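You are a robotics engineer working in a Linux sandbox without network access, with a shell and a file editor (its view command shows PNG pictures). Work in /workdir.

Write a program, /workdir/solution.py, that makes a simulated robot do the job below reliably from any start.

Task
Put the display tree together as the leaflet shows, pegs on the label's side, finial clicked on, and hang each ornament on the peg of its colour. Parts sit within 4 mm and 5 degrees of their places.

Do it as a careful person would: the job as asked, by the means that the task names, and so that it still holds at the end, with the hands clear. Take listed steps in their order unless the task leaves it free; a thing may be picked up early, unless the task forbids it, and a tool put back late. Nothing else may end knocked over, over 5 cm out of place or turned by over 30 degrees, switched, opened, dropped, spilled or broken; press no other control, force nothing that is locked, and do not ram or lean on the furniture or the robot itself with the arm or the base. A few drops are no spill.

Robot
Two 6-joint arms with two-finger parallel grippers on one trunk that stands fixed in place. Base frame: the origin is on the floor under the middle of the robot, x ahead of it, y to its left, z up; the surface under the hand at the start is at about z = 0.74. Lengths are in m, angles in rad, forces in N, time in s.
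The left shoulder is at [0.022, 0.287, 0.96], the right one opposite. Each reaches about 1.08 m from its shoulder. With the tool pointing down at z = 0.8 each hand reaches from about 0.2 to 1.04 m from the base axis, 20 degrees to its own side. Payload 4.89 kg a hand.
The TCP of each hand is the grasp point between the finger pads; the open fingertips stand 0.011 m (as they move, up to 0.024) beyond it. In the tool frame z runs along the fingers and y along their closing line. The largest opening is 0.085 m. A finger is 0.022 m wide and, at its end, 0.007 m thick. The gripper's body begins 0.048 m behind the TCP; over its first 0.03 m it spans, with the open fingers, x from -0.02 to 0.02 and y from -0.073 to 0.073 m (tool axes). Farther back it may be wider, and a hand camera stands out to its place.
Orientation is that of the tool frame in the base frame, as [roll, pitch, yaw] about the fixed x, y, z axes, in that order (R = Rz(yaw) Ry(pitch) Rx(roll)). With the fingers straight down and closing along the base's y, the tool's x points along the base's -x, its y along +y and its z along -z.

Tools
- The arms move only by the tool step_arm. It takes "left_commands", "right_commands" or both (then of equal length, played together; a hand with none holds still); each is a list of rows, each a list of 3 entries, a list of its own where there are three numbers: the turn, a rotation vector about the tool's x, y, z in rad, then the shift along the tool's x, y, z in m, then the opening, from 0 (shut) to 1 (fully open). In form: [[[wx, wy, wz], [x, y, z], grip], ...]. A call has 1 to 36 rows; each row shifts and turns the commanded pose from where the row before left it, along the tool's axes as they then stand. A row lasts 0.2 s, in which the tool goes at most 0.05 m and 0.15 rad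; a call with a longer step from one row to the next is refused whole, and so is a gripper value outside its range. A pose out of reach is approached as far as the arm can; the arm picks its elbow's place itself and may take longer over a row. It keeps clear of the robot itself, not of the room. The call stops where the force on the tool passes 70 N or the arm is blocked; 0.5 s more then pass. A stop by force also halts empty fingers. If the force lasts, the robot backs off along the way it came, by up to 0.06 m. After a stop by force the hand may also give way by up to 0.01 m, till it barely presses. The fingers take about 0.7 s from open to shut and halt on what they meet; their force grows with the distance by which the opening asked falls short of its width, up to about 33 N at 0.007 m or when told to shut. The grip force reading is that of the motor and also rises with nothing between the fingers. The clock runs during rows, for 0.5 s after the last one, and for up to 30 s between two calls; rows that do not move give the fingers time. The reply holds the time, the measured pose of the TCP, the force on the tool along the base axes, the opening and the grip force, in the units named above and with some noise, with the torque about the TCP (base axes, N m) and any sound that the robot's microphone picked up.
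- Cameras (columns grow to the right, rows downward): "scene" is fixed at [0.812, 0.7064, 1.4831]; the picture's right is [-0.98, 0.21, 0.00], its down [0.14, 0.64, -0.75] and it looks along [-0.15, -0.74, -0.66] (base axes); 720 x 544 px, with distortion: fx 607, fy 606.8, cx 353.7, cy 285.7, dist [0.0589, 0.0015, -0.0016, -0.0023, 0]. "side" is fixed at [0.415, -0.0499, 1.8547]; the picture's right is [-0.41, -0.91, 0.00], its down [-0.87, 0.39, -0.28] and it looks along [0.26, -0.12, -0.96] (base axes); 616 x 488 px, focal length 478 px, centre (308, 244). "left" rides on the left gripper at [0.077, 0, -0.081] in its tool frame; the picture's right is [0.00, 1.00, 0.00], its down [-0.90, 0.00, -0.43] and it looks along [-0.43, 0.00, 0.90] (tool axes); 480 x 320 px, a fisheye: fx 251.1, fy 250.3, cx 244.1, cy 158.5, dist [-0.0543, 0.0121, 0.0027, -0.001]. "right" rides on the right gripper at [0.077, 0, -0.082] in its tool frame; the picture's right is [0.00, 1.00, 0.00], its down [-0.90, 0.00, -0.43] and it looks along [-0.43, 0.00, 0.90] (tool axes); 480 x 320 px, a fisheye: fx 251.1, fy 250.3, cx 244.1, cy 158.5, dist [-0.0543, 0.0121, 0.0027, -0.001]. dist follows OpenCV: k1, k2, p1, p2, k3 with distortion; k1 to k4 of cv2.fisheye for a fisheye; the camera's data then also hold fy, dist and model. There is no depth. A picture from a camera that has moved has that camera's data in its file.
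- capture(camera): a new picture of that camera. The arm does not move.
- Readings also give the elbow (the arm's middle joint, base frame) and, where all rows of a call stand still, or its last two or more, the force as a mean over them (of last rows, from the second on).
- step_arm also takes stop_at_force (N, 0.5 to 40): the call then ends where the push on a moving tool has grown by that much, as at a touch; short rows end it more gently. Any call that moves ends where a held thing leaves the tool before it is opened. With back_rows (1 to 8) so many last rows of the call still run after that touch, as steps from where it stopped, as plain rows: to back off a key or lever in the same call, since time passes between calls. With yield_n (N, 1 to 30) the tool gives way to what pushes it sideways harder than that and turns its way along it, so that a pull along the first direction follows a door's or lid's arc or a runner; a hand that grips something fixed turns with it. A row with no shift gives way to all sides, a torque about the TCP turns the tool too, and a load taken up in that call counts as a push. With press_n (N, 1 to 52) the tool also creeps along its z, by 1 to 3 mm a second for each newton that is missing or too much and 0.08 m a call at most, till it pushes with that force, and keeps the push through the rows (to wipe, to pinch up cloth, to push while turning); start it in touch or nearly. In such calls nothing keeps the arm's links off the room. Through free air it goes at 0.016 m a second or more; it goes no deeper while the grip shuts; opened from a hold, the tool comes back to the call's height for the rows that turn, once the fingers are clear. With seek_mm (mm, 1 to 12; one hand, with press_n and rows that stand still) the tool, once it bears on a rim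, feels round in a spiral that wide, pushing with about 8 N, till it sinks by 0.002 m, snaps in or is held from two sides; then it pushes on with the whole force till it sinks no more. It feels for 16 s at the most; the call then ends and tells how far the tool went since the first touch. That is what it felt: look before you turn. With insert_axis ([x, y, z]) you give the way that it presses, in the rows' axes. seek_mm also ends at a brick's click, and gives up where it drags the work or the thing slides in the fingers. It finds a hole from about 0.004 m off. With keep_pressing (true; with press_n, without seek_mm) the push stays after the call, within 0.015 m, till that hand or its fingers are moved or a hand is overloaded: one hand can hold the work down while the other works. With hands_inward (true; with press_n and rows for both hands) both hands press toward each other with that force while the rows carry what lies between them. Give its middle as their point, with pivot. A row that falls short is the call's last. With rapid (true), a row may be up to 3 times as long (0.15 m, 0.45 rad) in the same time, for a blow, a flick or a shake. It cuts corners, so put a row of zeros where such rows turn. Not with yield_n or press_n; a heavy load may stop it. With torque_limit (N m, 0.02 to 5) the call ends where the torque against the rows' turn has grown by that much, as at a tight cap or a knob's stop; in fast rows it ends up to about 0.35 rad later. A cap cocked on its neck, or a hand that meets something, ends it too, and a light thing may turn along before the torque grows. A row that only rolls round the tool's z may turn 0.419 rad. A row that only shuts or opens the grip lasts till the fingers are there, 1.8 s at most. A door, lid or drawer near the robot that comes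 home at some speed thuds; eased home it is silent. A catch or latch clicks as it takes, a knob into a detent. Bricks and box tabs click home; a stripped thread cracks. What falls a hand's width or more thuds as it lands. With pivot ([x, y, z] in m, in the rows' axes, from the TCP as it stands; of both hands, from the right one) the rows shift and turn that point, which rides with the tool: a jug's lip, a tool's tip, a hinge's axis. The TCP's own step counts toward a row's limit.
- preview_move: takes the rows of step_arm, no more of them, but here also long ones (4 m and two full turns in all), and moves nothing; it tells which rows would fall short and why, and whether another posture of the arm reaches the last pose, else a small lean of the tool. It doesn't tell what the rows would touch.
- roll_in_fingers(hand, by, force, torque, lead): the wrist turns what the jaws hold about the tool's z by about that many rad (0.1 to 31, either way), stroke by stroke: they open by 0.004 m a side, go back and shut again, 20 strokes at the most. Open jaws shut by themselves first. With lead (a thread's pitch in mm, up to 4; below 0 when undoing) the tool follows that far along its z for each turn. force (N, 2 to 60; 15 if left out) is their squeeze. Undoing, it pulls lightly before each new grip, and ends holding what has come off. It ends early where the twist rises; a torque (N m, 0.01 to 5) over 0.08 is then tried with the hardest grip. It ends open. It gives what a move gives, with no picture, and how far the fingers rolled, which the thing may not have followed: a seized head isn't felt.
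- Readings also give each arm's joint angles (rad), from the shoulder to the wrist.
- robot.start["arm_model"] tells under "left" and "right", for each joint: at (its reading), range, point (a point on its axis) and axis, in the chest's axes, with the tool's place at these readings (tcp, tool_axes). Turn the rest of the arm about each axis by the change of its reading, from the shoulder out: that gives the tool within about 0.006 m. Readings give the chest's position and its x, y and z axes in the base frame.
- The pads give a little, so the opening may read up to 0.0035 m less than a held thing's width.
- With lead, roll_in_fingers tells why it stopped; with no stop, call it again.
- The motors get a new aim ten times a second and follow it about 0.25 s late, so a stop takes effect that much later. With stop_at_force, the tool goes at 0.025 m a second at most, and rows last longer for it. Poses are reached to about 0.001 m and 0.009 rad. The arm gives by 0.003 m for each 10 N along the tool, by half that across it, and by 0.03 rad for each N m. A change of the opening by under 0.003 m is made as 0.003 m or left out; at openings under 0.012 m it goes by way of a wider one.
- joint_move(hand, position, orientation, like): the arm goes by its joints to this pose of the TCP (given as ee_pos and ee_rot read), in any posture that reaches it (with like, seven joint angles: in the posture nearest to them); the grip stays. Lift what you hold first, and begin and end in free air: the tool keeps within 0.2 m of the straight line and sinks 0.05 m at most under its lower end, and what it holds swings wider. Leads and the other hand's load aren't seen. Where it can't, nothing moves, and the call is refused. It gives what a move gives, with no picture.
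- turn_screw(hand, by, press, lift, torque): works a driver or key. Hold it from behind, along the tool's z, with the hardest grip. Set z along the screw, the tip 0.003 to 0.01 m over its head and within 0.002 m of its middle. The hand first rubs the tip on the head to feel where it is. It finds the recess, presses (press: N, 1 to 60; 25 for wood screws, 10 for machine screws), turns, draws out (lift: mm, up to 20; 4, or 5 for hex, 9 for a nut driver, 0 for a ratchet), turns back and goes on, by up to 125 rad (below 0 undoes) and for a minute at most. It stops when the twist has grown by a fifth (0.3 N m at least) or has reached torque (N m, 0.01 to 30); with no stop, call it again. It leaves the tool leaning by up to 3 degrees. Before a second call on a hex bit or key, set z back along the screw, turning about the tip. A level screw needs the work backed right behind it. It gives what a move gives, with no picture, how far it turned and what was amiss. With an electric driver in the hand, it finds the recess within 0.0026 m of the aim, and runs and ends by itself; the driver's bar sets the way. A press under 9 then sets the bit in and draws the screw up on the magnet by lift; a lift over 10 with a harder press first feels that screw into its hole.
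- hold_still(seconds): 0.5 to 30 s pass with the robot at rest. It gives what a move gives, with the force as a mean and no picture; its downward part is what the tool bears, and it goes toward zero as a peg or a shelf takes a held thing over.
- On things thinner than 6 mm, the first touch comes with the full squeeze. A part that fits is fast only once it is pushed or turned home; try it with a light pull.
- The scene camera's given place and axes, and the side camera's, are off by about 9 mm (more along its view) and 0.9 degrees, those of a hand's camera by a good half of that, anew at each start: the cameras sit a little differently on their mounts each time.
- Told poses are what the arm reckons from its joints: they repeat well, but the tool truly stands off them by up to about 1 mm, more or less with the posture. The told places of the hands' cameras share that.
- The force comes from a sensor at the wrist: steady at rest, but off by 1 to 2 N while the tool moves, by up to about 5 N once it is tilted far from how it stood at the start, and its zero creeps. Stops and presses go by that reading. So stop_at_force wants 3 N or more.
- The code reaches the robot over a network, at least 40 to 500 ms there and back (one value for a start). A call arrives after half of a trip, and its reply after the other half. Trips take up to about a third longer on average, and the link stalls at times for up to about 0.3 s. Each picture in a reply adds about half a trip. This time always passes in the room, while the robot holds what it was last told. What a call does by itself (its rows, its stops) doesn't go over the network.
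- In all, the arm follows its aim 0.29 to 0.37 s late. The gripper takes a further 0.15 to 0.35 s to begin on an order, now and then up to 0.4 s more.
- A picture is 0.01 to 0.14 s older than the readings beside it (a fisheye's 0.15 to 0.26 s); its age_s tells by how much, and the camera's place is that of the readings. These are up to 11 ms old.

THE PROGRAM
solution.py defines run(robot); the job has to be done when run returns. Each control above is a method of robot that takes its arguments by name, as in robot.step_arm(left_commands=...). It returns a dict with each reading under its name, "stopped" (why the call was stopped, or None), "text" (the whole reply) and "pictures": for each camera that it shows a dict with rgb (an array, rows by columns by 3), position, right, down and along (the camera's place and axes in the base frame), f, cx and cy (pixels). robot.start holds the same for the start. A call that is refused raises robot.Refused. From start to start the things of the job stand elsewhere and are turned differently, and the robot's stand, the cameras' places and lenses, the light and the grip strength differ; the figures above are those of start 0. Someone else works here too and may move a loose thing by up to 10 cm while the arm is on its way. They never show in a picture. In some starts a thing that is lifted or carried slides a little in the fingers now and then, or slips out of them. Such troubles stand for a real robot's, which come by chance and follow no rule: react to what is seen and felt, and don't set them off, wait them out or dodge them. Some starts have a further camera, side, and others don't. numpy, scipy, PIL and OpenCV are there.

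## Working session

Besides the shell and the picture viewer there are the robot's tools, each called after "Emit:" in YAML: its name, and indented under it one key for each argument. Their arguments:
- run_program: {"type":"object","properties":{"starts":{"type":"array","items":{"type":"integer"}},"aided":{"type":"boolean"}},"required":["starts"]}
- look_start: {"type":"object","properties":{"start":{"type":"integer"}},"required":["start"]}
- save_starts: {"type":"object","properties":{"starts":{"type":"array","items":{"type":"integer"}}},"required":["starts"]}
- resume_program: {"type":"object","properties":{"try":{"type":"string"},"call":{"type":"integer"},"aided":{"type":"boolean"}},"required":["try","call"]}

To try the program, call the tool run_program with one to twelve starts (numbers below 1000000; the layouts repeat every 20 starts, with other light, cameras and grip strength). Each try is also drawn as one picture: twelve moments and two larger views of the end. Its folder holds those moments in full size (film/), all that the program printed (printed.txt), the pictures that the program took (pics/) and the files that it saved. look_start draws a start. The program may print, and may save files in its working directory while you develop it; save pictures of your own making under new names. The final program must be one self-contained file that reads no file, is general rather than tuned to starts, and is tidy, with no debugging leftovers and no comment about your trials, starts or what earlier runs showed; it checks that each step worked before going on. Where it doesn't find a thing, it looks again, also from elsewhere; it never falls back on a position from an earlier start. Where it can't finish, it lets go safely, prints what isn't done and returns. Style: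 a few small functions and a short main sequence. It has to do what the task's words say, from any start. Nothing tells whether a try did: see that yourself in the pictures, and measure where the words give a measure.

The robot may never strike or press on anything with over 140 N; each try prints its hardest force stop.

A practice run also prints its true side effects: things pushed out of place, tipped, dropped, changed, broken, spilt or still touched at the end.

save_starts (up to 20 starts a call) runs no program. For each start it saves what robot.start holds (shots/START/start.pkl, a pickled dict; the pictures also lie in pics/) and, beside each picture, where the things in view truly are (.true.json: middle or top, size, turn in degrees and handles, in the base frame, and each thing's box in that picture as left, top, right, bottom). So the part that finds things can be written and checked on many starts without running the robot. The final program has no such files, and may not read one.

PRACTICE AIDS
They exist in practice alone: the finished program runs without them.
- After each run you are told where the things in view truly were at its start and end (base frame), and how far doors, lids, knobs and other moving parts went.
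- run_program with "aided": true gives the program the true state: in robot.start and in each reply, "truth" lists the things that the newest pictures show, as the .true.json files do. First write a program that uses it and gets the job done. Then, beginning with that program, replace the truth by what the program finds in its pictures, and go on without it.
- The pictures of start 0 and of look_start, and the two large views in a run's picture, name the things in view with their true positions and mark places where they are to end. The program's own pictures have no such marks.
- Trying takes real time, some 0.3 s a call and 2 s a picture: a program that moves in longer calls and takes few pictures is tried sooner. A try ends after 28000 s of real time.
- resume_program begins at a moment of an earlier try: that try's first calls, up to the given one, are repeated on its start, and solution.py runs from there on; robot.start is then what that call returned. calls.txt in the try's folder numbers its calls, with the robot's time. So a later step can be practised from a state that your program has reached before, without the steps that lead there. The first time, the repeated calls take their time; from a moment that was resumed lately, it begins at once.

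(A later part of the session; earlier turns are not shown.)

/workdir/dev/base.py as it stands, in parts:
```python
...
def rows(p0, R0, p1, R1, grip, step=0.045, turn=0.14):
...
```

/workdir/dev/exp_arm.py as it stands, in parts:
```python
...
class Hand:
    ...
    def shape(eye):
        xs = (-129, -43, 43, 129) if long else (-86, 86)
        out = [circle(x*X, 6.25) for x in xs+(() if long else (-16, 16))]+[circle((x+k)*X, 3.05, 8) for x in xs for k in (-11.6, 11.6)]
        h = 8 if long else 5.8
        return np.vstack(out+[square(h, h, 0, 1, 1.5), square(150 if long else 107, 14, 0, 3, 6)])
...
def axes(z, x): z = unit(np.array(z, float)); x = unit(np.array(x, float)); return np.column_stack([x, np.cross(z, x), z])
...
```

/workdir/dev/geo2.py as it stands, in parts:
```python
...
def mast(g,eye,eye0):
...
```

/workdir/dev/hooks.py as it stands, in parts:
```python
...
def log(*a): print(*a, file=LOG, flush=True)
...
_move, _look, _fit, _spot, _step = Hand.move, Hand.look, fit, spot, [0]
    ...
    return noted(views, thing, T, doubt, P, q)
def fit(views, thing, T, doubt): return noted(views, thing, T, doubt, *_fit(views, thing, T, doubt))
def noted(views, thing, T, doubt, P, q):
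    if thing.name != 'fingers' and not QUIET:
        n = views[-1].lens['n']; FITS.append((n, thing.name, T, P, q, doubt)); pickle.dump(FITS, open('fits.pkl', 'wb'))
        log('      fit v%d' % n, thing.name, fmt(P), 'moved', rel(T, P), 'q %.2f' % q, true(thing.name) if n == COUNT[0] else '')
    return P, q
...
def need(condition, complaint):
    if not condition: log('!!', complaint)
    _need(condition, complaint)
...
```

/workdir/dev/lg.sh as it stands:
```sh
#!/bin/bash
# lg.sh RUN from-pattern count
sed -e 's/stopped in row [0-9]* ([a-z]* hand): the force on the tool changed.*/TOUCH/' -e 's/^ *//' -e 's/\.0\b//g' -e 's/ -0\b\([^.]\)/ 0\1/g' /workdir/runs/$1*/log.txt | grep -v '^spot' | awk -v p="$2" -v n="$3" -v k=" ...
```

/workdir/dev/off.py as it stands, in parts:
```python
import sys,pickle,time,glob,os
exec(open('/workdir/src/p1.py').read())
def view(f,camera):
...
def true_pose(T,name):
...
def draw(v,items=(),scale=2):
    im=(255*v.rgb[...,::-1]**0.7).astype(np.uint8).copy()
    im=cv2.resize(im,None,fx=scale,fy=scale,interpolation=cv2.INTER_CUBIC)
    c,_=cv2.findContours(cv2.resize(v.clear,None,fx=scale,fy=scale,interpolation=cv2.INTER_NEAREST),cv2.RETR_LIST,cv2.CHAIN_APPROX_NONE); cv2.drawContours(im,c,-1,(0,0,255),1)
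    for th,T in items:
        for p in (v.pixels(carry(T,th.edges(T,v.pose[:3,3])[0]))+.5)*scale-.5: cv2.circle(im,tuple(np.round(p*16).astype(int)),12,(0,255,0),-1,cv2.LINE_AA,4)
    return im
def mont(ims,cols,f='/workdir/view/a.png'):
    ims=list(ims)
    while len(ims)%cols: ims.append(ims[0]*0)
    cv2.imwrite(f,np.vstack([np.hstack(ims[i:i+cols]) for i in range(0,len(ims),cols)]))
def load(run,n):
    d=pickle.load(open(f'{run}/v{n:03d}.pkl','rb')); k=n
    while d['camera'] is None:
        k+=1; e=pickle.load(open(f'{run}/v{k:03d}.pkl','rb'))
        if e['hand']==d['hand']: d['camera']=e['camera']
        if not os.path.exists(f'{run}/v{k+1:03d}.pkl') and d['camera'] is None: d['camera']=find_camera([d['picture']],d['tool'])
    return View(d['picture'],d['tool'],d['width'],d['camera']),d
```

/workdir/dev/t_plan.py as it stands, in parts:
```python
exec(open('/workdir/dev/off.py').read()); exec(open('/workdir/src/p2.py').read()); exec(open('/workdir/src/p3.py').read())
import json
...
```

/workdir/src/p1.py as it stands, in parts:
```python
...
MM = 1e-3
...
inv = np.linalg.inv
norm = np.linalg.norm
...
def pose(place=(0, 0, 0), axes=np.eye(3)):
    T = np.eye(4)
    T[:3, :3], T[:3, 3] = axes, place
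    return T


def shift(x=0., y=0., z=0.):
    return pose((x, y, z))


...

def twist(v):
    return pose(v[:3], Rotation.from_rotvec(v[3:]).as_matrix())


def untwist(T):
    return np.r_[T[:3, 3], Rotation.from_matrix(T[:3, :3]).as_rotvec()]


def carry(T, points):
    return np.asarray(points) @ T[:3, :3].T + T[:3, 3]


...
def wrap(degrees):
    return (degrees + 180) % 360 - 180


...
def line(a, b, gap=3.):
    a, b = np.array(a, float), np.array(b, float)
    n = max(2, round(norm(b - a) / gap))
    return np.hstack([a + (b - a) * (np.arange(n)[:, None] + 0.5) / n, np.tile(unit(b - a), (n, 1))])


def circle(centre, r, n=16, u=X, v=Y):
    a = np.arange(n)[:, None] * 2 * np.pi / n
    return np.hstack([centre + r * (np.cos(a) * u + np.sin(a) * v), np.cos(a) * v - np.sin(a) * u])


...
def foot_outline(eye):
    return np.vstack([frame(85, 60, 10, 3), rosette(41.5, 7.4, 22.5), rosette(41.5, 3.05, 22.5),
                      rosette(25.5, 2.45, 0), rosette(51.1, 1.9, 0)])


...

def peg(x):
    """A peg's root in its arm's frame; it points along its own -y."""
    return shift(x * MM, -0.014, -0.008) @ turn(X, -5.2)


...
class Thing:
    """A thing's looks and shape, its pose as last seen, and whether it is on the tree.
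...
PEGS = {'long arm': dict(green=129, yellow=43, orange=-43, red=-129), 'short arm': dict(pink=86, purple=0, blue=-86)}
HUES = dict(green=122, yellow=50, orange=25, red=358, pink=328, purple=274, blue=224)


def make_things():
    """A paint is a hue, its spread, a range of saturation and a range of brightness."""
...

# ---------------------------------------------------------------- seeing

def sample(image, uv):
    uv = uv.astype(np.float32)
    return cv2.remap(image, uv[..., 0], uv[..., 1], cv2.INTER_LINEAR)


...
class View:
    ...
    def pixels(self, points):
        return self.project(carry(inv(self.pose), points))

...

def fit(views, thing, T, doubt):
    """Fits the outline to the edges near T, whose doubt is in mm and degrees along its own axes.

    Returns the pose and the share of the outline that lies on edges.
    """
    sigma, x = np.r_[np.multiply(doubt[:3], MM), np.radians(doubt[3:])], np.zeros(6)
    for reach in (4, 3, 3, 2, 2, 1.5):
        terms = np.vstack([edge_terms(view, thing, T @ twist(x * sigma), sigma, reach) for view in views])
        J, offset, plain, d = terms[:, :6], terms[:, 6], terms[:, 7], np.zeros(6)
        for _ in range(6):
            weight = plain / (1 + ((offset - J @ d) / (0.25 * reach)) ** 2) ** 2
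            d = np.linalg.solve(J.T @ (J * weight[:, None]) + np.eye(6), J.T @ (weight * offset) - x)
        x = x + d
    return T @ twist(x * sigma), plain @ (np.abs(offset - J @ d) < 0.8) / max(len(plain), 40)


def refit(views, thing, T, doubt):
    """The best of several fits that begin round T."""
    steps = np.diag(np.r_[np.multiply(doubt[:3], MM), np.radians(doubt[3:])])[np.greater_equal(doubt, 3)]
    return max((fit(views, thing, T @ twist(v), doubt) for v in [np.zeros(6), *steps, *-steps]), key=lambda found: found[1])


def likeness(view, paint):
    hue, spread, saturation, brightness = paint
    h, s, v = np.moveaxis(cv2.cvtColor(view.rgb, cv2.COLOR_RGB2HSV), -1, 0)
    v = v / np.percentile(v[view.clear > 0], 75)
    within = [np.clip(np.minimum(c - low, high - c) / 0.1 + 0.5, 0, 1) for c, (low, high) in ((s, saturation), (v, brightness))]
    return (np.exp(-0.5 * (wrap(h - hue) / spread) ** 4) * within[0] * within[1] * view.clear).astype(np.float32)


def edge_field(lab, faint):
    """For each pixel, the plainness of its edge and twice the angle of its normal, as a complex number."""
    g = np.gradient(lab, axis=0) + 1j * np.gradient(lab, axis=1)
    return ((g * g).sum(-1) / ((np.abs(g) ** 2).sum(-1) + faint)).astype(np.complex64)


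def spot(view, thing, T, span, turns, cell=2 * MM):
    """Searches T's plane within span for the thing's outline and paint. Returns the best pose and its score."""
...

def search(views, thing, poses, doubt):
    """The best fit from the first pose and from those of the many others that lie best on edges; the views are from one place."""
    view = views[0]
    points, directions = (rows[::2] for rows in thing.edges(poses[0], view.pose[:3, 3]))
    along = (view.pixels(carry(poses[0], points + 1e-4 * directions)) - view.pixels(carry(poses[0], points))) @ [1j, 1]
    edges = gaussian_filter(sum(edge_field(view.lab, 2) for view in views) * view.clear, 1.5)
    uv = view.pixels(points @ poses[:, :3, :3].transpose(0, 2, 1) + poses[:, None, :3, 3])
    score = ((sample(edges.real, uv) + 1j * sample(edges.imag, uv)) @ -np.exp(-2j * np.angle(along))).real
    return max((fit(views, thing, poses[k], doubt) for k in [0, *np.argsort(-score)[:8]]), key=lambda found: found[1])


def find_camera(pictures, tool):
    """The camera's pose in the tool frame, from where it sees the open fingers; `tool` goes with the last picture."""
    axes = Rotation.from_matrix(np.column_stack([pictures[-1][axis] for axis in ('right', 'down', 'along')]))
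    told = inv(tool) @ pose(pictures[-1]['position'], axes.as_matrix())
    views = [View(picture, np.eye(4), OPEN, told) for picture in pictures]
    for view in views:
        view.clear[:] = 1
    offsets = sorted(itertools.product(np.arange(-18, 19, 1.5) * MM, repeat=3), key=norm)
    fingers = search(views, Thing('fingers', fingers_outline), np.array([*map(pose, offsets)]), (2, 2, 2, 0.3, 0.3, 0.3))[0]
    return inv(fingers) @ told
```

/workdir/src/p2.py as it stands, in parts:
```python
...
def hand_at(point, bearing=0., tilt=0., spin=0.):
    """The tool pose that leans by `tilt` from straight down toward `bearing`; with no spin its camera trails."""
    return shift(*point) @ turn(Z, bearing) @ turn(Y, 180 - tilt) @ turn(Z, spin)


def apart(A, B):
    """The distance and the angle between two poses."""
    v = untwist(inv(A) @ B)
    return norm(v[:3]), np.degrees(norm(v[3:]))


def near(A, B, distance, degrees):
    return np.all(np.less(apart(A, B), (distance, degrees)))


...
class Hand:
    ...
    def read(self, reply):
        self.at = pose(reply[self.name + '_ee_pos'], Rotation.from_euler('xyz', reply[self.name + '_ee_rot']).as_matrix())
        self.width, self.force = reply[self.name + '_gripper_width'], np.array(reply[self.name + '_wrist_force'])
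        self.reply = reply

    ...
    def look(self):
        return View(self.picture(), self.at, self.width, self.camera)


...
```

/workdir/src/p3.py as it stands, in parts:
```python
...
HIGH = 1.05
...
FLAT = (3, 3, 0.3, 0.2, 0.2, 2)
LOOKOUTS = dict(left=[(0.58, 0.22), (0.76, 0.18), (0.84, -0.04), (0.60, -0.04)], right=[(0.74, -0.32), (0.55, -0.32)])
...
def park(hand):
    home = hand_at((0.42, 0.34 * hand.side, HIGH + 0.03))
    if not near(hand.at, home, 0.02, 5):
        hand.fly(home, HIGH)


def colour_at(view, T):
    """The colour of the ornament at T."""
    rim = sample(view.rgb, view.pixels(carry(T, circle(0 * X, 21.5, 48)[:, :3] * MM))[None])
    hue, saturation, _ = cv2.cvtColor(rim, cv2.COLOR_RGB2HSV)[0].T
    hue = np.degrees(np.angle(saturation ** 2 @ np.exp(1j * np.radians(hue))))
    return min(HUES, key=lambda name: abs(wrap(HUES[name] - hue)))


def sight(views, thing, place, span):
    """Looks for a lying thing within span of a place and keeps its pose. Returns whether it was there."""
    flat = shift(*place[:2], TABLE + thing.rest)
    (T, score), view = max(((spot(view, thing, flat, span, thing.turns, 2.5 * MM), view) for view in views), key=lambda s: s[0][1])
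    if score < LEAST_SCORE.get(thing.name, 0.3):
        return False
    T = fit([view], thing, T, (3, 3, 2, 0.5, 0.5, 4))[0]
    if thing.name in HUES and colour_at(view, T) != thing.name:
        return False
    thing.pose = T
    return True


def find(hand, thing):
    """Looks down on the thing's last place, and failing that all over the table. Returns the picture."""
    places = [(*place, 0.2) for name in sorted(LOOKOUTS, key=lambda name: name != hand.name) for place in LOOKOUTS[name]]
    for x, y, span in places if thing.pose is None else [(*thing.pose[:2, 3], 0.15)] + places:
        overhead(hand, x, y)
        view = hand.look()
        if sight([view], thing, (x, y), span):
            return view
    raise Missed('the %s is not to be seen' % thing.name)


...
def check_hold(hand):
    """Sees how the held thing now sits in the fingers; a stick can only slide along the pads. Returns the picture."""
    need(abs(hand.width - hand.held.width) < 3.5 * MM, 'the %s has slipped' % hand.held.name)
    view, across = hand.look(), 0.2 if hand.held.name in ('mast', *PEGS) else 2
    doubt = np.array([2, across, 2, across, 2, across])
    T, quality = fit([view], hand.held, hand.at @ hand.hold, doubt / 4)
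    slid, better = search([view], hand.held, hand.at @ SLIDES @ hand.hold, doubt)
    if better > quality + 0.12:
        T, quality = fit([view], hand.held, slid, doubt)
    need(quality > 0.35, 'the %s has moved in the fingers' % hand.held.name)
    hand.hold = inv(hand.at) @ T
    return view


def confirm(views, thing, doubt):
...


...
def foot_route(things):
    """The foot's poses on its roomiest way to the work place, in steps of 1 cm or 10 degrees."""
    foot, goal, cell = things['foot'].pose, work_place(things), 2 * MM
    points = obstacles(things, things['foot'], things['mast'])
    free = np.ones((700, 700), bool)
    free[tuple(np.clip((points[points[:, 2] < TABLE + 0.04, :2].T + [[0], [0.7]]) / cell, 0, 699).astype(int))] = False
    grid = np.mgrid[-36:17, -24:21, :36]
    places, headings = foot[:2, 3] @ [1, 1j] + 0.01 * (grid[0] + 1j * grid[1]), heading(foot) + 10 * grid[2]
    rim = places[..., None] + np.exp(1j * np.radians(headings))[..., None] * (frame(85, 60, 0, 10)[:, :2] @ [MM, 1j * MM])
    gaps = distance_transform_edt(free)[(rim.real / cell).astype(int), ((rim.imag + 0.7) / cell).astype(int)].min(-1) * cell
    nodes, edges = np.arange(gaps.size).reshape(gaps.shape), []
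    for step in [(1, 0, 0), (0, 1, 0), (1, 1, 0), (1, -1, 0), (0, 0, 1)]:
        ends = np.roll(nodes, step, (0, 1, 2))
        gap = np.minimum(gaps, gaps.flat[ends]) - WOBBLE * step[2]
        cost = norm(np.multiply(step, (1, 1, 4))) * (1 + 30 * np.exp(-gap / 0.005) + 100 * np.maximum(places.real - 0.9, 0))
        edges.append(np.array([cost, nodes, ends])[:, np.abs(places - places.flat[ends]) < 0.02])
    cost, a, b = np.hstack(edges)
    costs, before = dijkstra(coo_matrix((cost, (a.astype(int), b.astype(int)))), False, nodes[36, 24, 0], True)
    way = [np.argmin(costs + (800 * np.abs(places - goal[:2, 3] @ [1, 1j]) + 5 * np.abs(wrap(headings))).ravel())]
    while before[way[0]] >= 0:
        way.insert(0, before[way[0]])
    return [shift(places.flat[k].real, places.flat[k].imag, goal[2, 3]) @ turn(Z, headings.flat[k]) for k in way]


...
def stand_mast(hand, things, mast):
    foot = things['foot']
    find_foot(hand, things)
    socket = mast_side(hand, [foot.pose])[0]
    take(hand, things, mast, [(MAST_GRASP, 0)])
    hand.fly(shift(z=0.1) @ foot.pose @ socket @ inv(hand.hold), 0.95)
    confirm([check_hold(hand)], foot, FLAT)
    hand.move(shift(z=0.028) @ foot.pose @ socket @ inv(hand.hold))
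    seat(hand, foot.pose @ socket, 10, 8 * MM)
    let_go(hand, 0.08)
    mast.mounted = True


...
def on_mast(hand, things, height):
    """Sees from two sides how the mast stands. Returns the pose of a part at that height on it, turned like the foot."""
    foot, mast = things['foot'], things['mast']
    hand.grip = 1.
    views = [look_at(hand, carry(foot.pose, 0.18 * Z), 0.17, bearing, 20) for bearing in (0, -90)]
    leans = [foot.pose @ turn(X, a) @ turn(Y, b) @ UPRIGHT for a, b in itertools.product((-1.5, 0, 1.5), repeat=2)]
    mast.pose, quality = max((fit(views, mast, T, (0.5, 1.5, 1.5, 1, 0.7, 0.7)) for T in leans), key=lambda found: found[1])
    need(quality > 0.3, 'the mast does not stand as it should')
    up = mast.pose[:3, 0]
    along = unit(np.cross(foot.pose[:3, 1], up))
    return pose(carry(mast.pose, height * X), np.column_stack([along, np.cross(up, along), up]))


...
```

```bash
cd /workdir; dev/lg.sh 021_start27 "== hang green" 12 | cut -c1-170;  dev/lg.sh 021_start27 "== hang orange" 10 | cut -c1-170; dev/lg.sh 021_start24 "== hang pink" 22 | cut -c1-300
```

```text
== hang green
270 l [421.6 340.8 1080.1|-180 -0.3 -179.8] off (-1.6 0.8 -0.1|0.2 0.3 0) F [1, 0.2, -0.2] w 44.5 roll -9
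274 r [753.8 -389.6 1049.1|-179.9 0 -180] off (0.7 0.5 0.9|0 0 -0.1) F [0.1, 0, -0.3] w 85.1 roll -9
fit v29 green [754.4 -390.7 752|46.2 0 -0] moved (1.4 1.3 0|-0 0 -3.8) q 0.88 TRUE [0.766, -0.384, 0.744] yaw -45 tilt 0 z [0.74, 0.749]
fit v29 orange [751.2 -260.3 752.2|-11.9 0 0] moved (-0.5 0.1 0.2|0 0 -1.9) q 0.85 TRUE [0.766, -0.26, 0.744] yaw -106 tilt 0 z [0.74, 0.749]
fit v29 pink [655.5 -369.4 752.1|86.7 0 -0] moved (0 0 0.1|-0 0 -3.3) q 0.98 TRUE [0.66, -0.359, 0.749] yaw -4 tilt 0 z [0.745, 0.754]
283 r [760.2 -383 826.8|46.4 12 -179.8] off (0.3 -1.1 0.3|0.2 -0.1 -0.2) F [-0.1, 0.2, 0.1] w 58.2 roll 129
fit v30 green [755.1 -390.1 753.6|48.3 0.9 2.7] moved (1 -0.1 1.6|2.7 0.9 2) q 0.39 TRUE [0.766, -0.384, 0.744] yaw -45 tilt 0 z [0.74, 0.749]
!! the green is no longer there
285 r [760.2 -383 826.8|46.4 12 -179.8] off  F [0, 0.3, 0.6] w 58.2 roll 129
287 r [760.2 -383 826.8|46.4 12 -179.8] off  F [-0.1, 0.2, 0.4] w 58.2 roll 129
289 r [764.7 -379.1 886.4|46.4 12 -179.8] off (-0 -0.5 0.1|0.2 -0.1 -0.2) F [-0.4, 0.3, 0.2] w 58.2 roll 130
== hang orange
486 r [752 -259.7 1051.8|-179.9 -0.1 179.9] off (-0.6 0.6 -1.8|-0.1 0.1 -0.1) F [-0.4, -0.2, -0.9] w 85.1 roll 2
fit v51 orange [751.9 -257.6 752.1|-14.3 0 -0] moved (0.4 0.3 0.1|-0 0 -4.3) q 0.85 TRUE [0.766, -0.26, 0.744] yaw -106 tilt 0 z [0.74, 0.749]
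fit v51 green [754.9 -388.8 752.1|42.7 0 0] moved (-0.1 -0.9 0.1|-0 0 2.7) q 0.77 TRUE [0.766, -0.384, 0.744] yaw -45 tilt 0 z [0.74, 0.749]
fit v51 pink [656 -370.3 751.7|86.7 0 0] moved (-1.2 1.6 -0.3|0 0 -3.3) q 1.00 TRUE [0.66, -0.359, 0.749] yaw -4 tilt 0 z [0.745, 0.754]
496 r [760.2 -259.8 828.7|-14.2 12.1 -180] off (-1 0.1 -1.2|0 -0.1 -0.1) F [-0.5, -0.1, -0.4] w 58.2 roll -165
fit v52 orange [750.4 -256.9 750.3|-15.6 -0.3 -0.5] moved (-1.6 0.2 -1.9|-0.5 -0.3 -1.3) q 0.40 TRUE [0.766, -0.26, 0.744] yaw -106 tilt 0 z [0.74, 0.749]
!! the orange is no longer there
498 r [760.2 -259.8 828.8|-14.2 12.1 -180] off  F [-0.2, -0.2, -0.2] w 58.2 roll -165
500 r [760.2 -259.8 828.8|-14.2 12.1 -180] off  F [-0.6, -0.1, -0.2] w 58.2 roll -165
== hang pink
641 l [421.4 340 1083.5|179.7 -0.3 179.9] off (-1.4 0 -3.5|-0.1 0.3 0.3) F [0.3, -0.5, 0.2] w 44.4 roll -9
642 l [420.2 340.6 1080.2|-179.8 -0.3 179.9] off (-0.2 0.6 -0.2|-0.1 0.3 -0.2) F [0.4, 0.1, 0.4] w 44.4 roll -9
646 r [394.1 248.5 1057|-169 27 -175] off (-10.8 -170.6 -1|-0.7 7.6 -9.8) F [-0.5, -0.8, 0.5] w 85.3 roll 48 right hand out of reach, approached as far as the arm can: row 19 (row 19: the arm would meet the oth
648 r [394 248.4 1057.2|-169 27 -175] off (-10.8 -170.7 -1.2|-0.7 7.6 -9.8) F [-0.6, -0.7, 0.5] w 85.3 roll 48 right hand out of reach, approached as far as the arm can: row 1 (row 1: the arm would meet the oth
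!! the right hand did not get through
649 r [394 248.4 1057.2|-169 27 -175] off  F [-0.8, -0.5, 0.6] w 85.3 roll 48
651 r [394 248.4 1057.2|-169 27 -175] off  F [-0.6, -0.7, 0.7] w 85.3 roll 48
652 r [394 248.4 1057.2|-169 27 -175] off (-10.8 -170.7 -1.2|-0.7 7.6 -9.8) F [-0.6, -0.8, 0.5] w 85.3 roll 48 right hand out of reach, approached as far as the arm can: row 2 (row 2: the arm would meet the oth
653 r [394 248.4 1057.2|-169 27 -175] off (-10.8 -170.7 -1.2|-0.7 7.6 -9.8) F [-0.6, -0.6, 0.7] w 85.3 roll 48 right hand out of reach, approached as far as the arm can: row 1 (row 1: the arm would meet the oth
!! the right hand did not get through
655 r [394 248.4 1057.2|-169 27 -175] off  F [-0.8, -0.8, 0.7] w 85.3 roll 48
657 r [394 248.4 1057.2|-169 27 -175] off  F [-0.7, -0.7, 0.9] w 85.3 roll 48
658 r [394 248.4 1057.2|-169 27 -175] off (-10.8 -170.7 -1.2|-0.7 7.6 -9.8) F [-0.4, -0.9, 0.7] w 85.3 roll 48 right hand out of reach, approached as far as the arm can: row 2 (row 2: the arm would meet the oth
659 r [394 248.4 1057.2|-169 27 -175] off (-10.8 -170.7 -1.2|-0.7 7.6 -9.8) F [-0.8, -0.4, 0.7] w 85.3 roll 48 right hand out of reach, approached as far as the arm can: row 1 (row 1: the arm would meet the oth
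!! the right hand did not get through
661 r [394 248.4 1057.2|-169 27 -175] off  F [-0.6, -0.6, 0.4] w 85.3 roll 48
663 r [394 248.4 1057.2|-169 27 -175] off  F [-0.7, -0.6, 0.4] w 85.3 roll 48
667 r [782.2 -86.6 1049.7|179.9 0.1 -180] off (1.2 -1.1 0.3|0 -0.1 0.1) F [0.2, 0.8, 0] w 85.3 roll 15
fit v70 foot [784 -87.4 768.9|1.5 0 -0] moved (0.6 0.6 -1.1|-0 0 1.5) q 0.44 TRUE [0.783, -0.086, 0.755] yaw 2 tilt 0 z [0.74, 0.77]
671 r [777.8 4.8 1049.2|117.9 9.5 -175.7] off (-67.1 -1.8 -94.3|-1.4 4.4 -26) F [0.3, 1.1, 0.1] w 85.3 roll 87 right hand out of reach, approached as far as the arm can: row 14 (row 14: joint 3 at its end (1 is
673 r [779 45.4 940.4|91.6 15.1 -179.9] off (0.3 0.4 0.3|0.1 -0.1 -0.1) F [0.4, 1.1, 0.2] w 85.3 roll 117
```

```bash
cd /workdir; grep -h 'fit.*\(mast\|foot\)' runs/021_start23/log.txt | sed -n 3,16p | cut -c7-175; dev/lg.sh 021_start23 "== stand_mast" 100 | grep TOUCH | cut -c1-120 | head -22
```

```text
fit v11 foot [867.3 -91.1 767.5|81.6 0.0 0.3] moved (0.3 -2.0 -2.5|0.3 0.1 1.6) q 0.61 TRUE [0.866, -0.091, 0.755] yaw 81.0 tilt 0 z [0.74, 0.77]
fit v12 foot [864.7 -90.6 769.9|-99.6 0.0 -0.1] moved (-0.1 -2.6 -0.1|-0.1 0.0 -1.1) q 0.52 TRUE [0.866, -0.091, 0.755] yaw 81.0 tilt 0 z [0.74, 0.77]
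fit v13 mast [749.8 262.1 754.4|-89.7 0.0 0.1] moved (-0.6 0.8 -0.6|0.1 0.0 0.3) q 0.63 TRUE [0.75, 0.254, 0.755] yaw -90.0 tilt 90 z [0.745, 0.765]
fit v14 mast [750.3 260.2 753.6|-89.9 0.3 0.1] moved (1.9 0.5 -0.8|0.0 0.2 -0.1) q 0.69 TRUE [0.75, 0.254, 0.755] yaw -90.0 tilt 90 z [0.745, 0.765]
fit v15 mast [749.9 260.6 753.9|-89.9 0.3 0.1] moved (-0.5 -0.3 0.2|0.0 0.0 -0.0) q 0.59 TRUE [0.75, 0.254, 0.755] yaw -90.0 tilt 90 z [0.745, 0.765]
fit v16 mast [864.5 -89.8 951.8|37.8 -89.5 -137.5] moved (0.2 -0.0 -0.1|0.0 -0.2 0.0) q 0.44 TRUE [0.865, -0.089, 0.959] yaw 80.0 tilt 0 z [0.847, 1.071]
fit v16 mast [868.0 -68.4 944.9|79.2 -72.3 -178.8] moved (-6.7 -0.1 21.5|-0.0 -17.6 0.1) q 0.64 TRUE [0.865, -0.089, 0.959] yaw 80.0 tilt 0 z [0.847, 1.071]
fit v16 mast [867.9 -68.6 944.9|79.1 -72.4 -178.7] moved (0.0 -0.1 -0.2|0.0 0.1 0.0) q 0.65 TRUE [0.865, -0.089, 0.959] yaw 80.0 tilt 0 z [0.847, 1.071]
fit v16 foot [865.4 -90.6 769.6|81.3 -0.2 0.1] moved (0.1 -0.7 -0.3|0.0 -0.2 0.9) q 0.75 TRUE [0.866, -0.091, 0.755] yaw 81.0 tilt 0 z [0.74, 0.77]
fit v17 foot [867.4 -90.8 767.4|81.5 0.1 0.4] moved (0.1 -2.0 -2.6|0.4 0.1 1.5) q 0.62 TRUE [0.866, -0.091, 0.755] yaw 81.0 tilt 0 z [0.74, 0.77]
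fit v18 foot [866.9 -90.3 769.9|-98.6 0.0 -0.1] moved (-0.5 -0.6 -0.1|-0.1 0.0 -0.2) q 0.51 TRUE [0.866, -0.091, 0.755] yaw 81.0 tilt 0 z [0.74, 0.77]
fit v19 mast [751.7 256.1 754.7|-90.2 -0.1 0.0] moved (1.6 0.1 -0.3|0.0 -0.1 -0.2) q 0.62 TRUE [0.752, 0.25, 0.755] yaw -90.0 tilt 90 z [0.745, 0.765]
fit v20 mast [752.1 257.2 754.2|-90.0 -0.0 0.0] moved (-1.1 0.3 -0.5|-0.0 0.0 0.1) q 0.67 TRUE [0.752, 0.25, 0.755] yaw -90.0 tilt 90 z [0.745, 0.765]
fit v21 mast [752.0 257.7 753.3|-90.1 -0.1 0.0] moved (-0.5 -0.0 -0.9|-0.0 -0.0 -0.1) q 0.65 TRUE [0.752, 0.25, 0.755] yaw -90.0 tilt 90 z [0.745, 0.765]
109 l [866.5 -85 832.3|81.4 27.6 179.9] off (-12.7 -0.1 -23.5|-0.2 0 -0.1) F [0.4, -1.1, 0.6] w 20.1 roll -80 TOUCH
113 l [866.9 -84.4 832.4|80.9 27.6 179.9] off (-13 -0.1 -23.5|0.1 0 0.3) F [0.6, -0.9, 0.6] w 20.1 roll -81 TOUCH
117 l [866.4 -84.9 832.1|81.4 27.7 179.9] off (-12.4 0.5 -23.4|-0.2 -0.1 -0.1) F [0, -0.6, 0.5] w 20.1 roll -80 TOUCH
124 l [867.2 -86.5 831.8|81.6 27.7 -179.6] off (-12.6 0.1 -23|0.3 -0.1 -0.3) F [0.5, -1.1, 0.9] w 20.1 roll -80 TOUCH
128 l [866.8 -82.8 832.8|80.8 27.8 179.8] off (-13.1 0 -23.9|0 -0.2 0.4) F [1, -1.3, 0.7] w 20.1 roll -81 TOUCH
131 l [866.1 -86.8 831.8|81.4 27.3 179.8] off (-12.1 0.4 -23.2|-0.3 0.3 -0.1) F [1, -0.7, 0.9] w 20.1 roll -80 TOUCH
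135 l [867.9 -84.3 832.5|81.8 27.7 -179.3] off (-12.7 0 -23.7|0.4 -0.1 -0.5) F [-1.7, -0.8, 1.6] w 20.1 roll -80 TOUCH
141 l [866.3 -82.8 833|80.7 28 179.3] off (-12.4 0.6 -24.4|-0.5 -0.3 0.5) F [0.8, -1.3, 1.1] w 20.1 roll -81 TOUCH
146 l [866.7 -88.3 831.3|81.8 27.3 -179.6] off (-12.3 0.1 -22.6|0.2 0.3 -0.5) F [0.4, -1.4, 0.9] w 20.1 roll -80 TOUCH
152 l [867.6 -81.9 833.1|81 27.8 179.9] off (-13.2 0 -24.2|0 -0.2 0.2) F [0.1, -0.9, 1.1] w 20.1 roll -81 TOUCH
156 l [865.5 -86.2 831.9|80.8 27.8 179.3] off (-12.3 0.5 -23.3|-0.5 -0.2 0.4) F [2.4, -1.3, 0.1] w 20.1 roll -81 TOUCH
162 l [867.4 -86 832|82 27.1 -179.1] off (-12.2 -0.6 -23.4|0.6 0.5 -0.6) F [0.3, -1.4, 0.8] w 20.1 roll -80 TOUCH
165 l [866.4 -81.1 833.2|80.9 27.9 179.5] off (-12.9 0.1 -24.4|-0.3 -0.3 0.3) F [0.2, -1.1, 0.8] w 20.1 roll -81 TOUCH
168 l [865.8 -88.6 830.8|81.2 27.7 180] off (-11.5 0.2 -22.4|0 -0.1 0.1) F [0.5, -1.2, 1] w 20.1 roll -80 TOUCH
172 l [868.2 -82.3 833.1|81.4 27.6 -179.4] off (-12.8 -0.4 -24.4|0.5 0 -0.1) F [0.2, -1.1, -0.3] w 20.1 roll -81 TOUCH
177 l [864.8 -83.7 835.9|81.1 27.2 179.9] off (-14 -0.1 -26.9|-0 0.4 0.2) F [0.7, -0.6, 0.8] w 20.1 roll -81 TOUCH
181 l [868.4 -88.4 835.9|81.5 27.8 179.7] off (-13.8 1 -27|-0.4 -0.2 -0.2) F [0.4, -1, 0.8] w 20.1 roll -80 TOUCH
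187 l [868 -79.7 833.6|81.3 27.8 -179.8] off (-12.8 0.5 -24.9|0.2 -0.2 0) F [0.6, -1.2, 1.2] w 20.1 roll -81 TOUCH
190 l [864.2 -87.6 835.7|81.2 27.7 -179.8] off (-13.7 -0.5 -26.8|0.2 -0.1 0.1) F [0.7, -0.8, 0.5] w 20.1 roll -81 TOUCH
193 l [867.6 -84.8 834.7|81.8 27.2 -179.7] off (-13.7 -1.2 -25.7|0.1 0.4 -0.5) F [-2.3, -0.3, 0.9] w 20.1 roll -80 TOUCH
201 l [751.9 297.2 769.1|90 -61.7 179.8] off (13 1.9 -7.2|-0.2 -0.8 0.1) F [-0.3, 0.7, 0.8] w 20.1 roll -59 TOUCH
```

```bash
cd /workdir; python3 - <<'E'
exec(open('/workdir/dev/off.py').read())
th=make_things(); ims=[]
for run,n in (('runs/021_start23',16),):
    F=pickle.load(open(run+'/fits.pkl','rb')); v,d=load(run,n)
    for f in [f for f in F if f[0]==n and f[1]=='mast'][:2]: ims.append(draw(v,[(th['mast'],f[3])],1.6))
for run in sorted(glob.glob('runs/021_start2[4678]')):
    F=pickle.load(open(run+'/fits.pkl','rb')); f=[f for f in F if f[1]=='mast' and f[3][2,3]>.93][0]; v,d=load(run,f[0]); ims.append(draw(v,[(th['mast'],f[3])],1.6))
mont([im[:,170:600] for im in ims],3)
E
```

```text
(no output)
```

View /workdir/view/a.png

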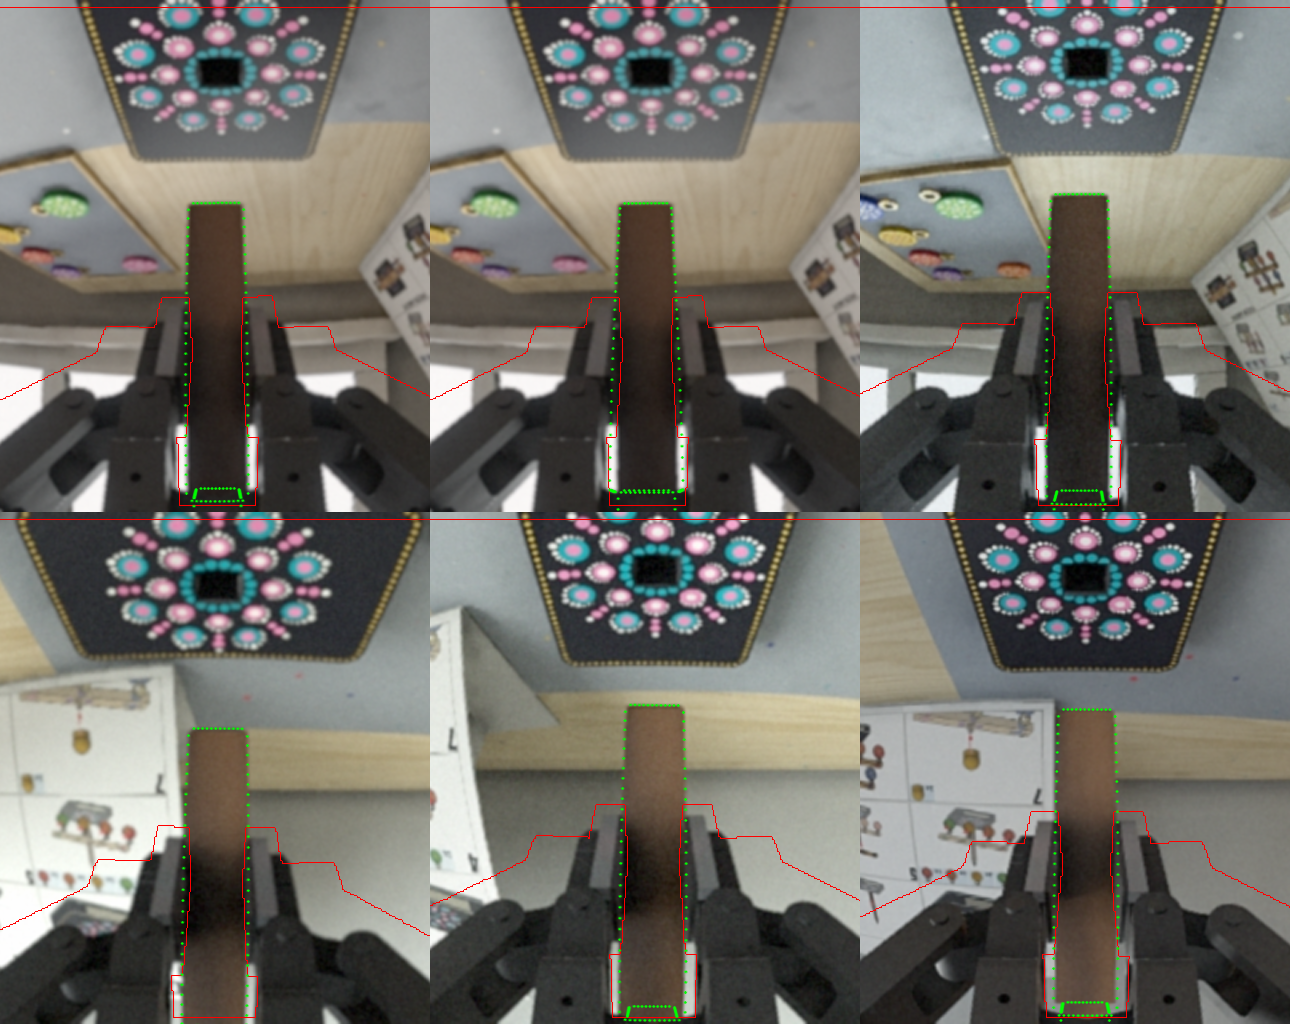

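```bash
cd /workdir; cat > dev/st.py <<'E'
import sys,glob,re
for run in sorted(sum([glob.glob('/workdir/runs/'+a+'*') for a in sys.argv[1:]],[])):
    out=[];cur=None
    for l in open(run+'/log.txt'):
        if l.startswith('=='):
            w=l.split()[1:]; cur=[(w[0][:5] if w[0]!='hang' else w[1][:3])+('' if len(w)<3 else w[1][0]),0,[],1,0]; out.append(cur)
        elif 'force on the tool changed' in l: cur[1]+=1
        elif l.startswith('!!'): cur[2].append(l[3:].strip().replace('the ',''))
        elif ' fit ' in l:
            if 'TRUE' in l: cur[3]=min(cur[3],float(re.search(r' q ([\d.]+)',l)[1]))
        if 'out of reach' in l or 'left the tool' in l or 'thud' in l: cur[4]+=1
        if 'left the tool' in l: cur[2].append('SLIPOUT')
    print(run.split('/')[-1],' '.join(f"{n}:t{t}"+(f' q{q:.2f}' if q<.4 else '')+(f' R{r}' if r else '')+(str(sorted(set(m)))+f'x{len(m)}' if m else '') for n,t,m,q,r in out if t or m or q<.4 or r))
E
python3 dev/st.py 021_start24 021_start26 021_start27 021_start28;  dev/lg.sh 021_start24 "== square_arm" 14 2 | cut -c1-170
```

```text
021_start24 clear:t1 stand:t1 mountl:t1 q0.24 mounts:t1 q0.21 pin:t0 R13['right hand did not get through']x6 pur:t1 click:t2
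021_start26 clear:t1 stand:t1 move_:t0 R21['left hand did not get through']x6
021_start27 clear:t1 stand:t1 mountl:t1 q0.19 gre:t0 q0.30['green is no longer there']x6 ora:t0 q0.37['orange is no longer there']x6 mounts:t1 q0.24 click:t2
021_start28 stand:t5 mountl:t1 q0.26 mounts:t1 q0.25 click:t2
== square_arm short arm
819 r [420.1 -340.6 1081.3|-179.8 -0.2 179.8] off (-0.1 -0.6 -1.3|-0.2 0.2 -0.2) F [0.7, 1.9, 0.6] w 85.3 roll -9
== click_finial finial
824 l [795.4 49.2 1048.2|-179.9 -0.2 179.8] off (-0.7 1.4 1.8|-0.2 0.2 -0.1) F [0.1, -0.3, 0.3] w 44.4 roll 17
fit v86 finial [794.1 47.6 759.1|-0 0 0] moved (-0.6 -0.3 0.1|0 0 -0) q 0.98 TRUE [0.795, 0.048, 0.761] yaw 167 tilt 0 z [0.745, 0.776]
830 l [794.3 61 828.2|-89.6 -45.1 179.5] off (-3 -0.2 0.1|-0.2 0.1 -0.3) F [1.1, 1.8, -1.5] w 38.3 roll 96
832 l [793.6 58.7 830.1|-90.1 -44.9 -179.8] off (-0.1 0.5 0.4|0.1 -0.1 0) F [0.7, 1.9, -1.5] w 38.3 roll 96
fit v87 finial [794.7 47.4 761.6|-0 0 0] moved (0.5 -0.2 2.5|-0 0 0) q 1.00 TRUE [0.795, 0.048, 0.761] yaw 167 tilt 0 z [0.745, 0.776]
836 l [793.4 58.6 788.4|-90.1 -44.9 -179.8] off (0.5 1.3 -0.3|0.1 -0.1 0) F [0.9, 1.6, -0.9] w 38.3 roll 96
fit v88 finial [794.6 47.5 762|-0 0 0] moved (-0 0.1 0.4|0 0 0) q 1.00 TRUE [0.795, 0.048, 0.761] yaw 167 tilt 0 z [0.745, 0.776]
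838 l [793.4 58.8 773.5|-90.1 -44.9 -179.8] off (0.1 1.2 -0.1|0.1 -0.1 0) F [0.6, 2.2, -1] w 38.3 roll 96
840 l [793.4 58.8 773.6|-90.1 -44.9 -179.8] off  F [0.9, 1.8, -1] w 28.4 roll 96
842 l [793.3 58.7 813.6|-90.1 -44.9 -179.8] off (0.3 1.3 -0.1|0.1 -0.1 0) F [1.3, 1.5, -2.3] w 28.4 roll 96
845 l [781.5 -35.9 1013|-90.1 -44.9 -179.9] off (0.3 1.3 0.4|0 -0.1 0) F [0.9, 1.9, -1.3] w 28.4 roll 106
```

```bash
cd /workdir; python3 - <<'E'
def sub(a,b):
    global p
    assert p.count(a)==1,(p.count(a),a)
    p=p.replace(a,b)
p=open('src/p1.py').read()
sub('''def twist(v):
    return pose(v[:3], Rotation.from_rotvec(v[3:]).as_matrix())
''','''def twist(v):
    """The pose for a shift and a rotation vector, or the poses for rows of them."""
    T = np.tile(np.eye(4), v.shape[:-1] + (1, 1))
    T[..., :3, 3], T[..., :3, :3] = v[..., :3], Rotation.from_rotvec(v[..., 3:]).as_matrix()
    return T
''')
sub('''def peg(x):''','''def butt_outline(eye):
    """The upper edges of the lying mast's thick end."""
    return np.vstack([line((-105, -9, 10), (-105, 9, 10), 1)] + [line((-104, y, 10), (-80, y, 10), 2) for y in (-10, 10)])


def peg(x):''')
sub('''def fit(views, thing, T, doubt):
    """Fits the outline to the edges near T, whose doubt is in mm and degrees along its own axes.

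    Returns the pose and the share of the outline that lies on edges.
    """
    sigma, x = np.r_[np.multiply(doubt[:3], MM), np.radians(doubt[3:])], np.zeros(6)
''','''def fit(views, thing, T, doubt, x=np.zeros(6)):
    """Fits the outline to the edges near T, whose doubt is in mm and degrees along its own axes; begins x doubts off.

    Returns the pose and the share of the outline that lies on edges.
    """
    sigma = doubt * UNITS
''')
old=p[p.index('def refit('):p.index('def likeness')]
sub(old,'')
old=p[p.index('def search('):p.index('def find_camera')]
sub(old,'''def likeliest(views, thing, poses):
    """The indices of the first pose and of those of the many others that lie best on edges."""
    score = 0
    for view in views:
        points, directions = (rows[::2] for rows in thing.edges(poses[0], view.pose[:3, 3]))
        along = (view.pixels(carry(poses[0], points + 1e-4 * directions)) - view.pixels(carry(poses[0], points))) @ [1j, 1]
        edges = gaussian_filter(edge_field(view.lab, 2) * view.clear, 1.5)
        uv = view.pixels(points @ poses[:, :3, :3].transpose(0, 2, 1) + poses[:, None, :3, 3])
        score += ((sample(edges.real, uv) + 1j * sample(edges.imag, uv)) @ -np.exp(-2j * np.angle(along))).real
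    return [0, *np.argsort(-score)[:8]]


def best_of(fits):
    return max(fits, key=lambda found: found[1])


def search(views, thing, poses, doubt):
    """The best fit near any of the poses."""
    return best_of(fit(views, thing, poses[k], doubt) for k in likeliest(views, thing, poses))


def refit(views, thing, T, doubt):
    """The best fit within twice the doubt of T."""
    return best_of(fit(views, thing, T, doubt, SCATTER[k]) for k in likeliest(views, thing, T @ twist(SCATTER * doubt * UNITS)))


''')
sub('''# ---------------------------------------------------------------- seeing
''','''# ---------------------------------------------------------------- seeing

UNITS = np.repeat([MM, np.radians(1)], 3)
SCATTER = np.vstack([np.zeros(6), np.random.default_rng(0).triangular(-2.2, 0, 2.2, (8000, 6))])

''')
sub('''HUES = dict(green=122, yellow=50, orange=25, red=358, pink=328, purple=274, blue=224)
''','''HUES = dict(green=116, yellow=50, orange=24, red=1, pink=335, purple=271, blue=225)
SATURATIONS = dict(green=0.48, yellow=0.68, orange=0.68, red=0.62, pink=0.37, purple=0.4, blue=0.57)
''')
open('src/p1.py','w').write(p)

p=open('src/p3.py').read()
sub('''    return min(HUES, key=lambda name: abs(wrap(HUES[name] - hue)))''','''    return min(HUES, key=lambda name: np.hypot(wrap(HUES[name] - hue), 100 * (SATURATIONS[name] - np.median(saturation))))''')
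sub('''    places = [(*place, 0.2) for name in sorted(LOOKOUTS, key=lambda name: name != hand.name) for place in LOOKOUTS[name]]
''','''    places = [(*place, 0.2) for place in LOOKOUTS[hand.name] + [(0.72, -0.08), (0.55, -0.08)]]
''')
sub("hand_at((0.42, 0.34 * hand.side, HIGH + 0.03))","hand_at((0.38, 0.42 * hand.side, HIGH + 0.08))")
sub('''    free = np.ones((700, 700), bool)
''','''    edge = carry(things['stick tray'].pose, things['stick tray'].body)[:, 0].min() - 0.02
    free = np.ones((700, 700), bool)
    free[:int(edge / cell)] = False
''')
sub('''        cost = norm(np.multiply(step, (1, 1, 4))) * (1 + 30 * np.exp(-gap / 0.005) + 100 * np.maximum(places.real - 0.9, 0))
''','''        cost = norm(np.multiply(step, (1, 1, 4))) * (1 + 30 * np.exp(-gap / 0.005) + outside)
''')
sub('''    nodes, edges = np.arange(gaps.size)''','''    outside = 100 * np.maximum(places.real - 0.9, 0) + 1e5 * np.maximum(edge + 0.07 - places.real, 0)
    nodes, edges = np.arange(gaps.size)''')
sub('''    confirm([check_hold(hand)], foot, FLAT)
''','''    view, held = hand.look(), hand.at @ hand.hold
    T, quality = refit([view], Thing('butt', butt_outline), held, (6, 0.5, 0.3, 0.2, 0.2, 0.2))
    need(quality > 0.3 and near(T, held, 3 * MM, 2), 'the mast has slid in the fingers')
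    confirm([view], foot, FLAT)
''')
sub("0.2 if hand.held.name in ('mast', *PEGS) else 2","0.2 if hand.held.name in PEGS else 2")
sub("a stick can only slide","an arm can only slide")
sub('''    (T, score), view = max(((spot(view, thing, flat, span, thing.turns, 2.5 * MM), view) for view in views), key=lambda s: s[0][1])''','''    T, score, view = best_of((*spot(view, thing, flat, span, thing.turns, 2.5 * MM), view) for view in views)''')
sub('''    mast.pose, quality = max((fit(views, mast, T, (0.5, 1.5, 1.5, 1, 0.7, 0.7)) for T in leans), key=lambda found: found[1])''','''    mast.pose, quality = best_of(fit(views, mast, T, (0.5, 1.5, 1.5, 1, 0.7, 0.7)) for T in leans)''')
open('src/p3.py','w').write(p)
p=open('dev/hooks.py').read()
sub("def fit(views, thing, T, doubt): return noted(views, thing, T, doubt, *_fit(views, thing, T, doubt))","def fit(views, thing, T, doubt, *x): return noted(views, thing, T, doubt, *_fit(views, thing, T, doubt, *x))")
open('dev/hooks.py','w').write(p)
E
cat > dev/t_refit.py <<'E'
exec(open('/workdir/dev/off.py').read()); exec(open('/workdir/src/p2.py').read())
from multiprocessing import Pool
th=make_things(); np.set_printoptions(precision=1,suppress=True,linewidth=200)
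def job(run):
    F=pickle.load(open(run+'/fits.pkl','rb')); out=[]; seen=set(); t=[]
    for n,name,T,P,q,doubt in F:
        doubt=tuple(doubt)
        if name=='mast' and T[2,3]>.93 and n not in seen:
            seen.add(n); v,d=load(run,n); s=''
            if len(seen)>2: continue
            for dx in (0,5,-5):
                A,qa=refit([v],Thing('b',butt_outline),T@shift(dx*MM),(6,.5,.3,.2,.2,.2)); s+=f' {untwist(inv(T)@A)[:2]*1e3} {qa:.2f}'
            out.append(f'{run[-2:]} butt{s}')
        if doubt[:3] in ((4,4,4),) or doubt in ((3,3,.3,.2,.2,2),(3,3,1,.2,1,1),(3,3,2,2,3,3),(3,3,1,1,1,2)):
            v,d=load(run,n); t0=time.time(); A,qa=refit([v],th[name],T,doubt); t.append(time.time()-t0)
            if abs(qa-q)>.08 or apart(A,P)[0]>.0015: out.append(f'{run[-2:]} {n} {name} {q:.2f}->{qa:.2f} {untwist(inv(P)@A)/UNITS}')
    return '\n'.join(dict.fromkeys(out))+f'\n{len(t)} fits {np.mean(t):.2f}s'
with Pool(2) as p: print('\n'.join(p.map(job,sorted(glob.glob('runs/021_start2[34678]')))))
E
python3 dev/t_refit.py
```

```text
23 butt [ 0.5 -0. ] 0.95 [ 0.6 -0. ] 0.95 [ 0.5 -0. ] 0.95
23 butt [ 0.7 -0.1] 1.00 [ 0.7 -0.1] 1.00 [ 0.5 -0.1] 1.00
23 24 foot 0.54->0.45 [-0.8  1.1  0.   0.  -0.   0.8]
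19 fits 0.31s
24 butt [-0.  -0.1] 1.00 [ 0.  -0.1] 1.00 [ 0.  -0.1] 1.00
24 22 foot 0.45->0.37 [ 2.7  0.2 -0.1  0.   0.1  0.1]
24 41 foot 0.63->0.73 [-0.4  0.9 -0.1 -0.   0.1 -0.4]
24 62 foot 0.58->0.66 [ 0.1  0.8 -0.   0.  -0.   0. ]
34 fits 0.29s
26 12 foot 0.55->0.55 [-0.2 -3.2 -0.   0.   0.   0. ]
26 butt [0.3 0.1] 0.93 [0.2 0.1] 0.93 [0.3 0.1] 0.93
26 18 foot 0.55->0.53 [-0.1 -2.5  0.   0.  -0.   0.3]
26 19 foot 0.47->0.45 [-0.1  5.6 -0.1 -0.1 -0.1  0.6]
6 fits 0.29s
27 butt [0.4 0.1] 0.97 [0.4 0.1] 0.97 [0.4 0.1] 0.97
27 30 green 0.39->0.83 [ 3.  -3.2 -6.1 -2.6 -2.  -2.3]
27 32 green 0.35->0.82 [ 5.6 -2.5  1.1 -0.5 -1.   3.6]
27 34 green 0.41->0.80 [ 4.8 -3.  -4.3  3.2 -3.2 -2.1]
27 37 foot 0.44->0.49 [-0.3 -3.5 -0.1 -0.1 -0.   0.3]
27 39 green 0.39->0.81 [ 3.7 -3.4 -5.   0.2 -5.4  3.6]
27 41 green 0.36->0.85 [ 3.4 -3.3 -5.5  1.2 -5.6  3.4]
27 43 green 0.38->0.82 [ 4.3 -3.1 -3.7  0.3  2.3  4.6]
27 50 foot 0.55->0.52 [ 1.7 -2.4  0.1  0.1  0.  -0.3]
27 52 orange 0.40->0.81 [ 6.4  1.7 -3.4  0.6 -0.6 -0.6]
27 54 orange 0.43->0.81 [ 2.6  1.5 -2.3 -0.5  0.6  1.1]
27 57 orange 0.40->0.82 [ 0.5  0.8 -6.3 -1.4 -0.4 -6.7]
27 59 foot 0.45->0.49 [-0.2 -3.  -0.1 -0.1 -0.  -0.4]
27 61 orange 0.40->0.79 [ 5.8  1.3 -4.3  2.5  0.5 -3.4]
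27 63 orange 0.40->0.80 [ 6.3  2.6 -3.4 -0.6 -0.5  2.7]
27 65 orange 0.39->0.85 [ 5.2  2.2  1.4 -0.3  0.5  0.4]
27 72 foot 0.58->0.52 [ 1.6 -0.3  0.1  0.  -0.1 -0.3]
42 fits 0.27s
28 10 mast 0.83->0.79 [-1.6 -0.  -3.9 -0.1 -0.2  0.1]
28 butt [-0.5 -0.2] 0.75 [-0.4 -0.2] 0.75 [-0.5 -0.2] 0.75
28 52 foot 0.44->0.45 [-0.2  1.7  0.1 -0.   0.  -0.7]
28 82 finial 1.00->1.00 [-0.1 -0.3 -1.9 -0.   0.  -0. ]
33 fits 0.30s
```

```bash
cd /workdir; python3 - <<'E'
exec(open('/workdir/dev/off.py').read())
th=make_things(); ims=[]
for run,n in (('runs/021_start26',18),('runs/021_start26',19),('runs/021_start28',12)):
    v,d=load(run,n); T=fit([v],th['foot'],true_pose(d['truth'],'foot'),(1,1,.3,.2,.2,1))[0]
    g=np.dstack([*(np.mgrid[:510,:510][::-1]-255)*0.35*MM*np.array([1,-1])[:,None,None],np.zeros((510,510))])
    im=(255*sample(v.rgb,v.pixels(carry(T,g)))[...,::-1]**.7).astype(np.uint8).copy()
    for p in foot_outline(0): cv2.circle(im,(round(255+p[0]/.35),round(255-p[1]/.35)),1,(0,255,0),-1)
    ims.append(im[50:460])
mont(ims,3)
E
```

```text
(no output)
```

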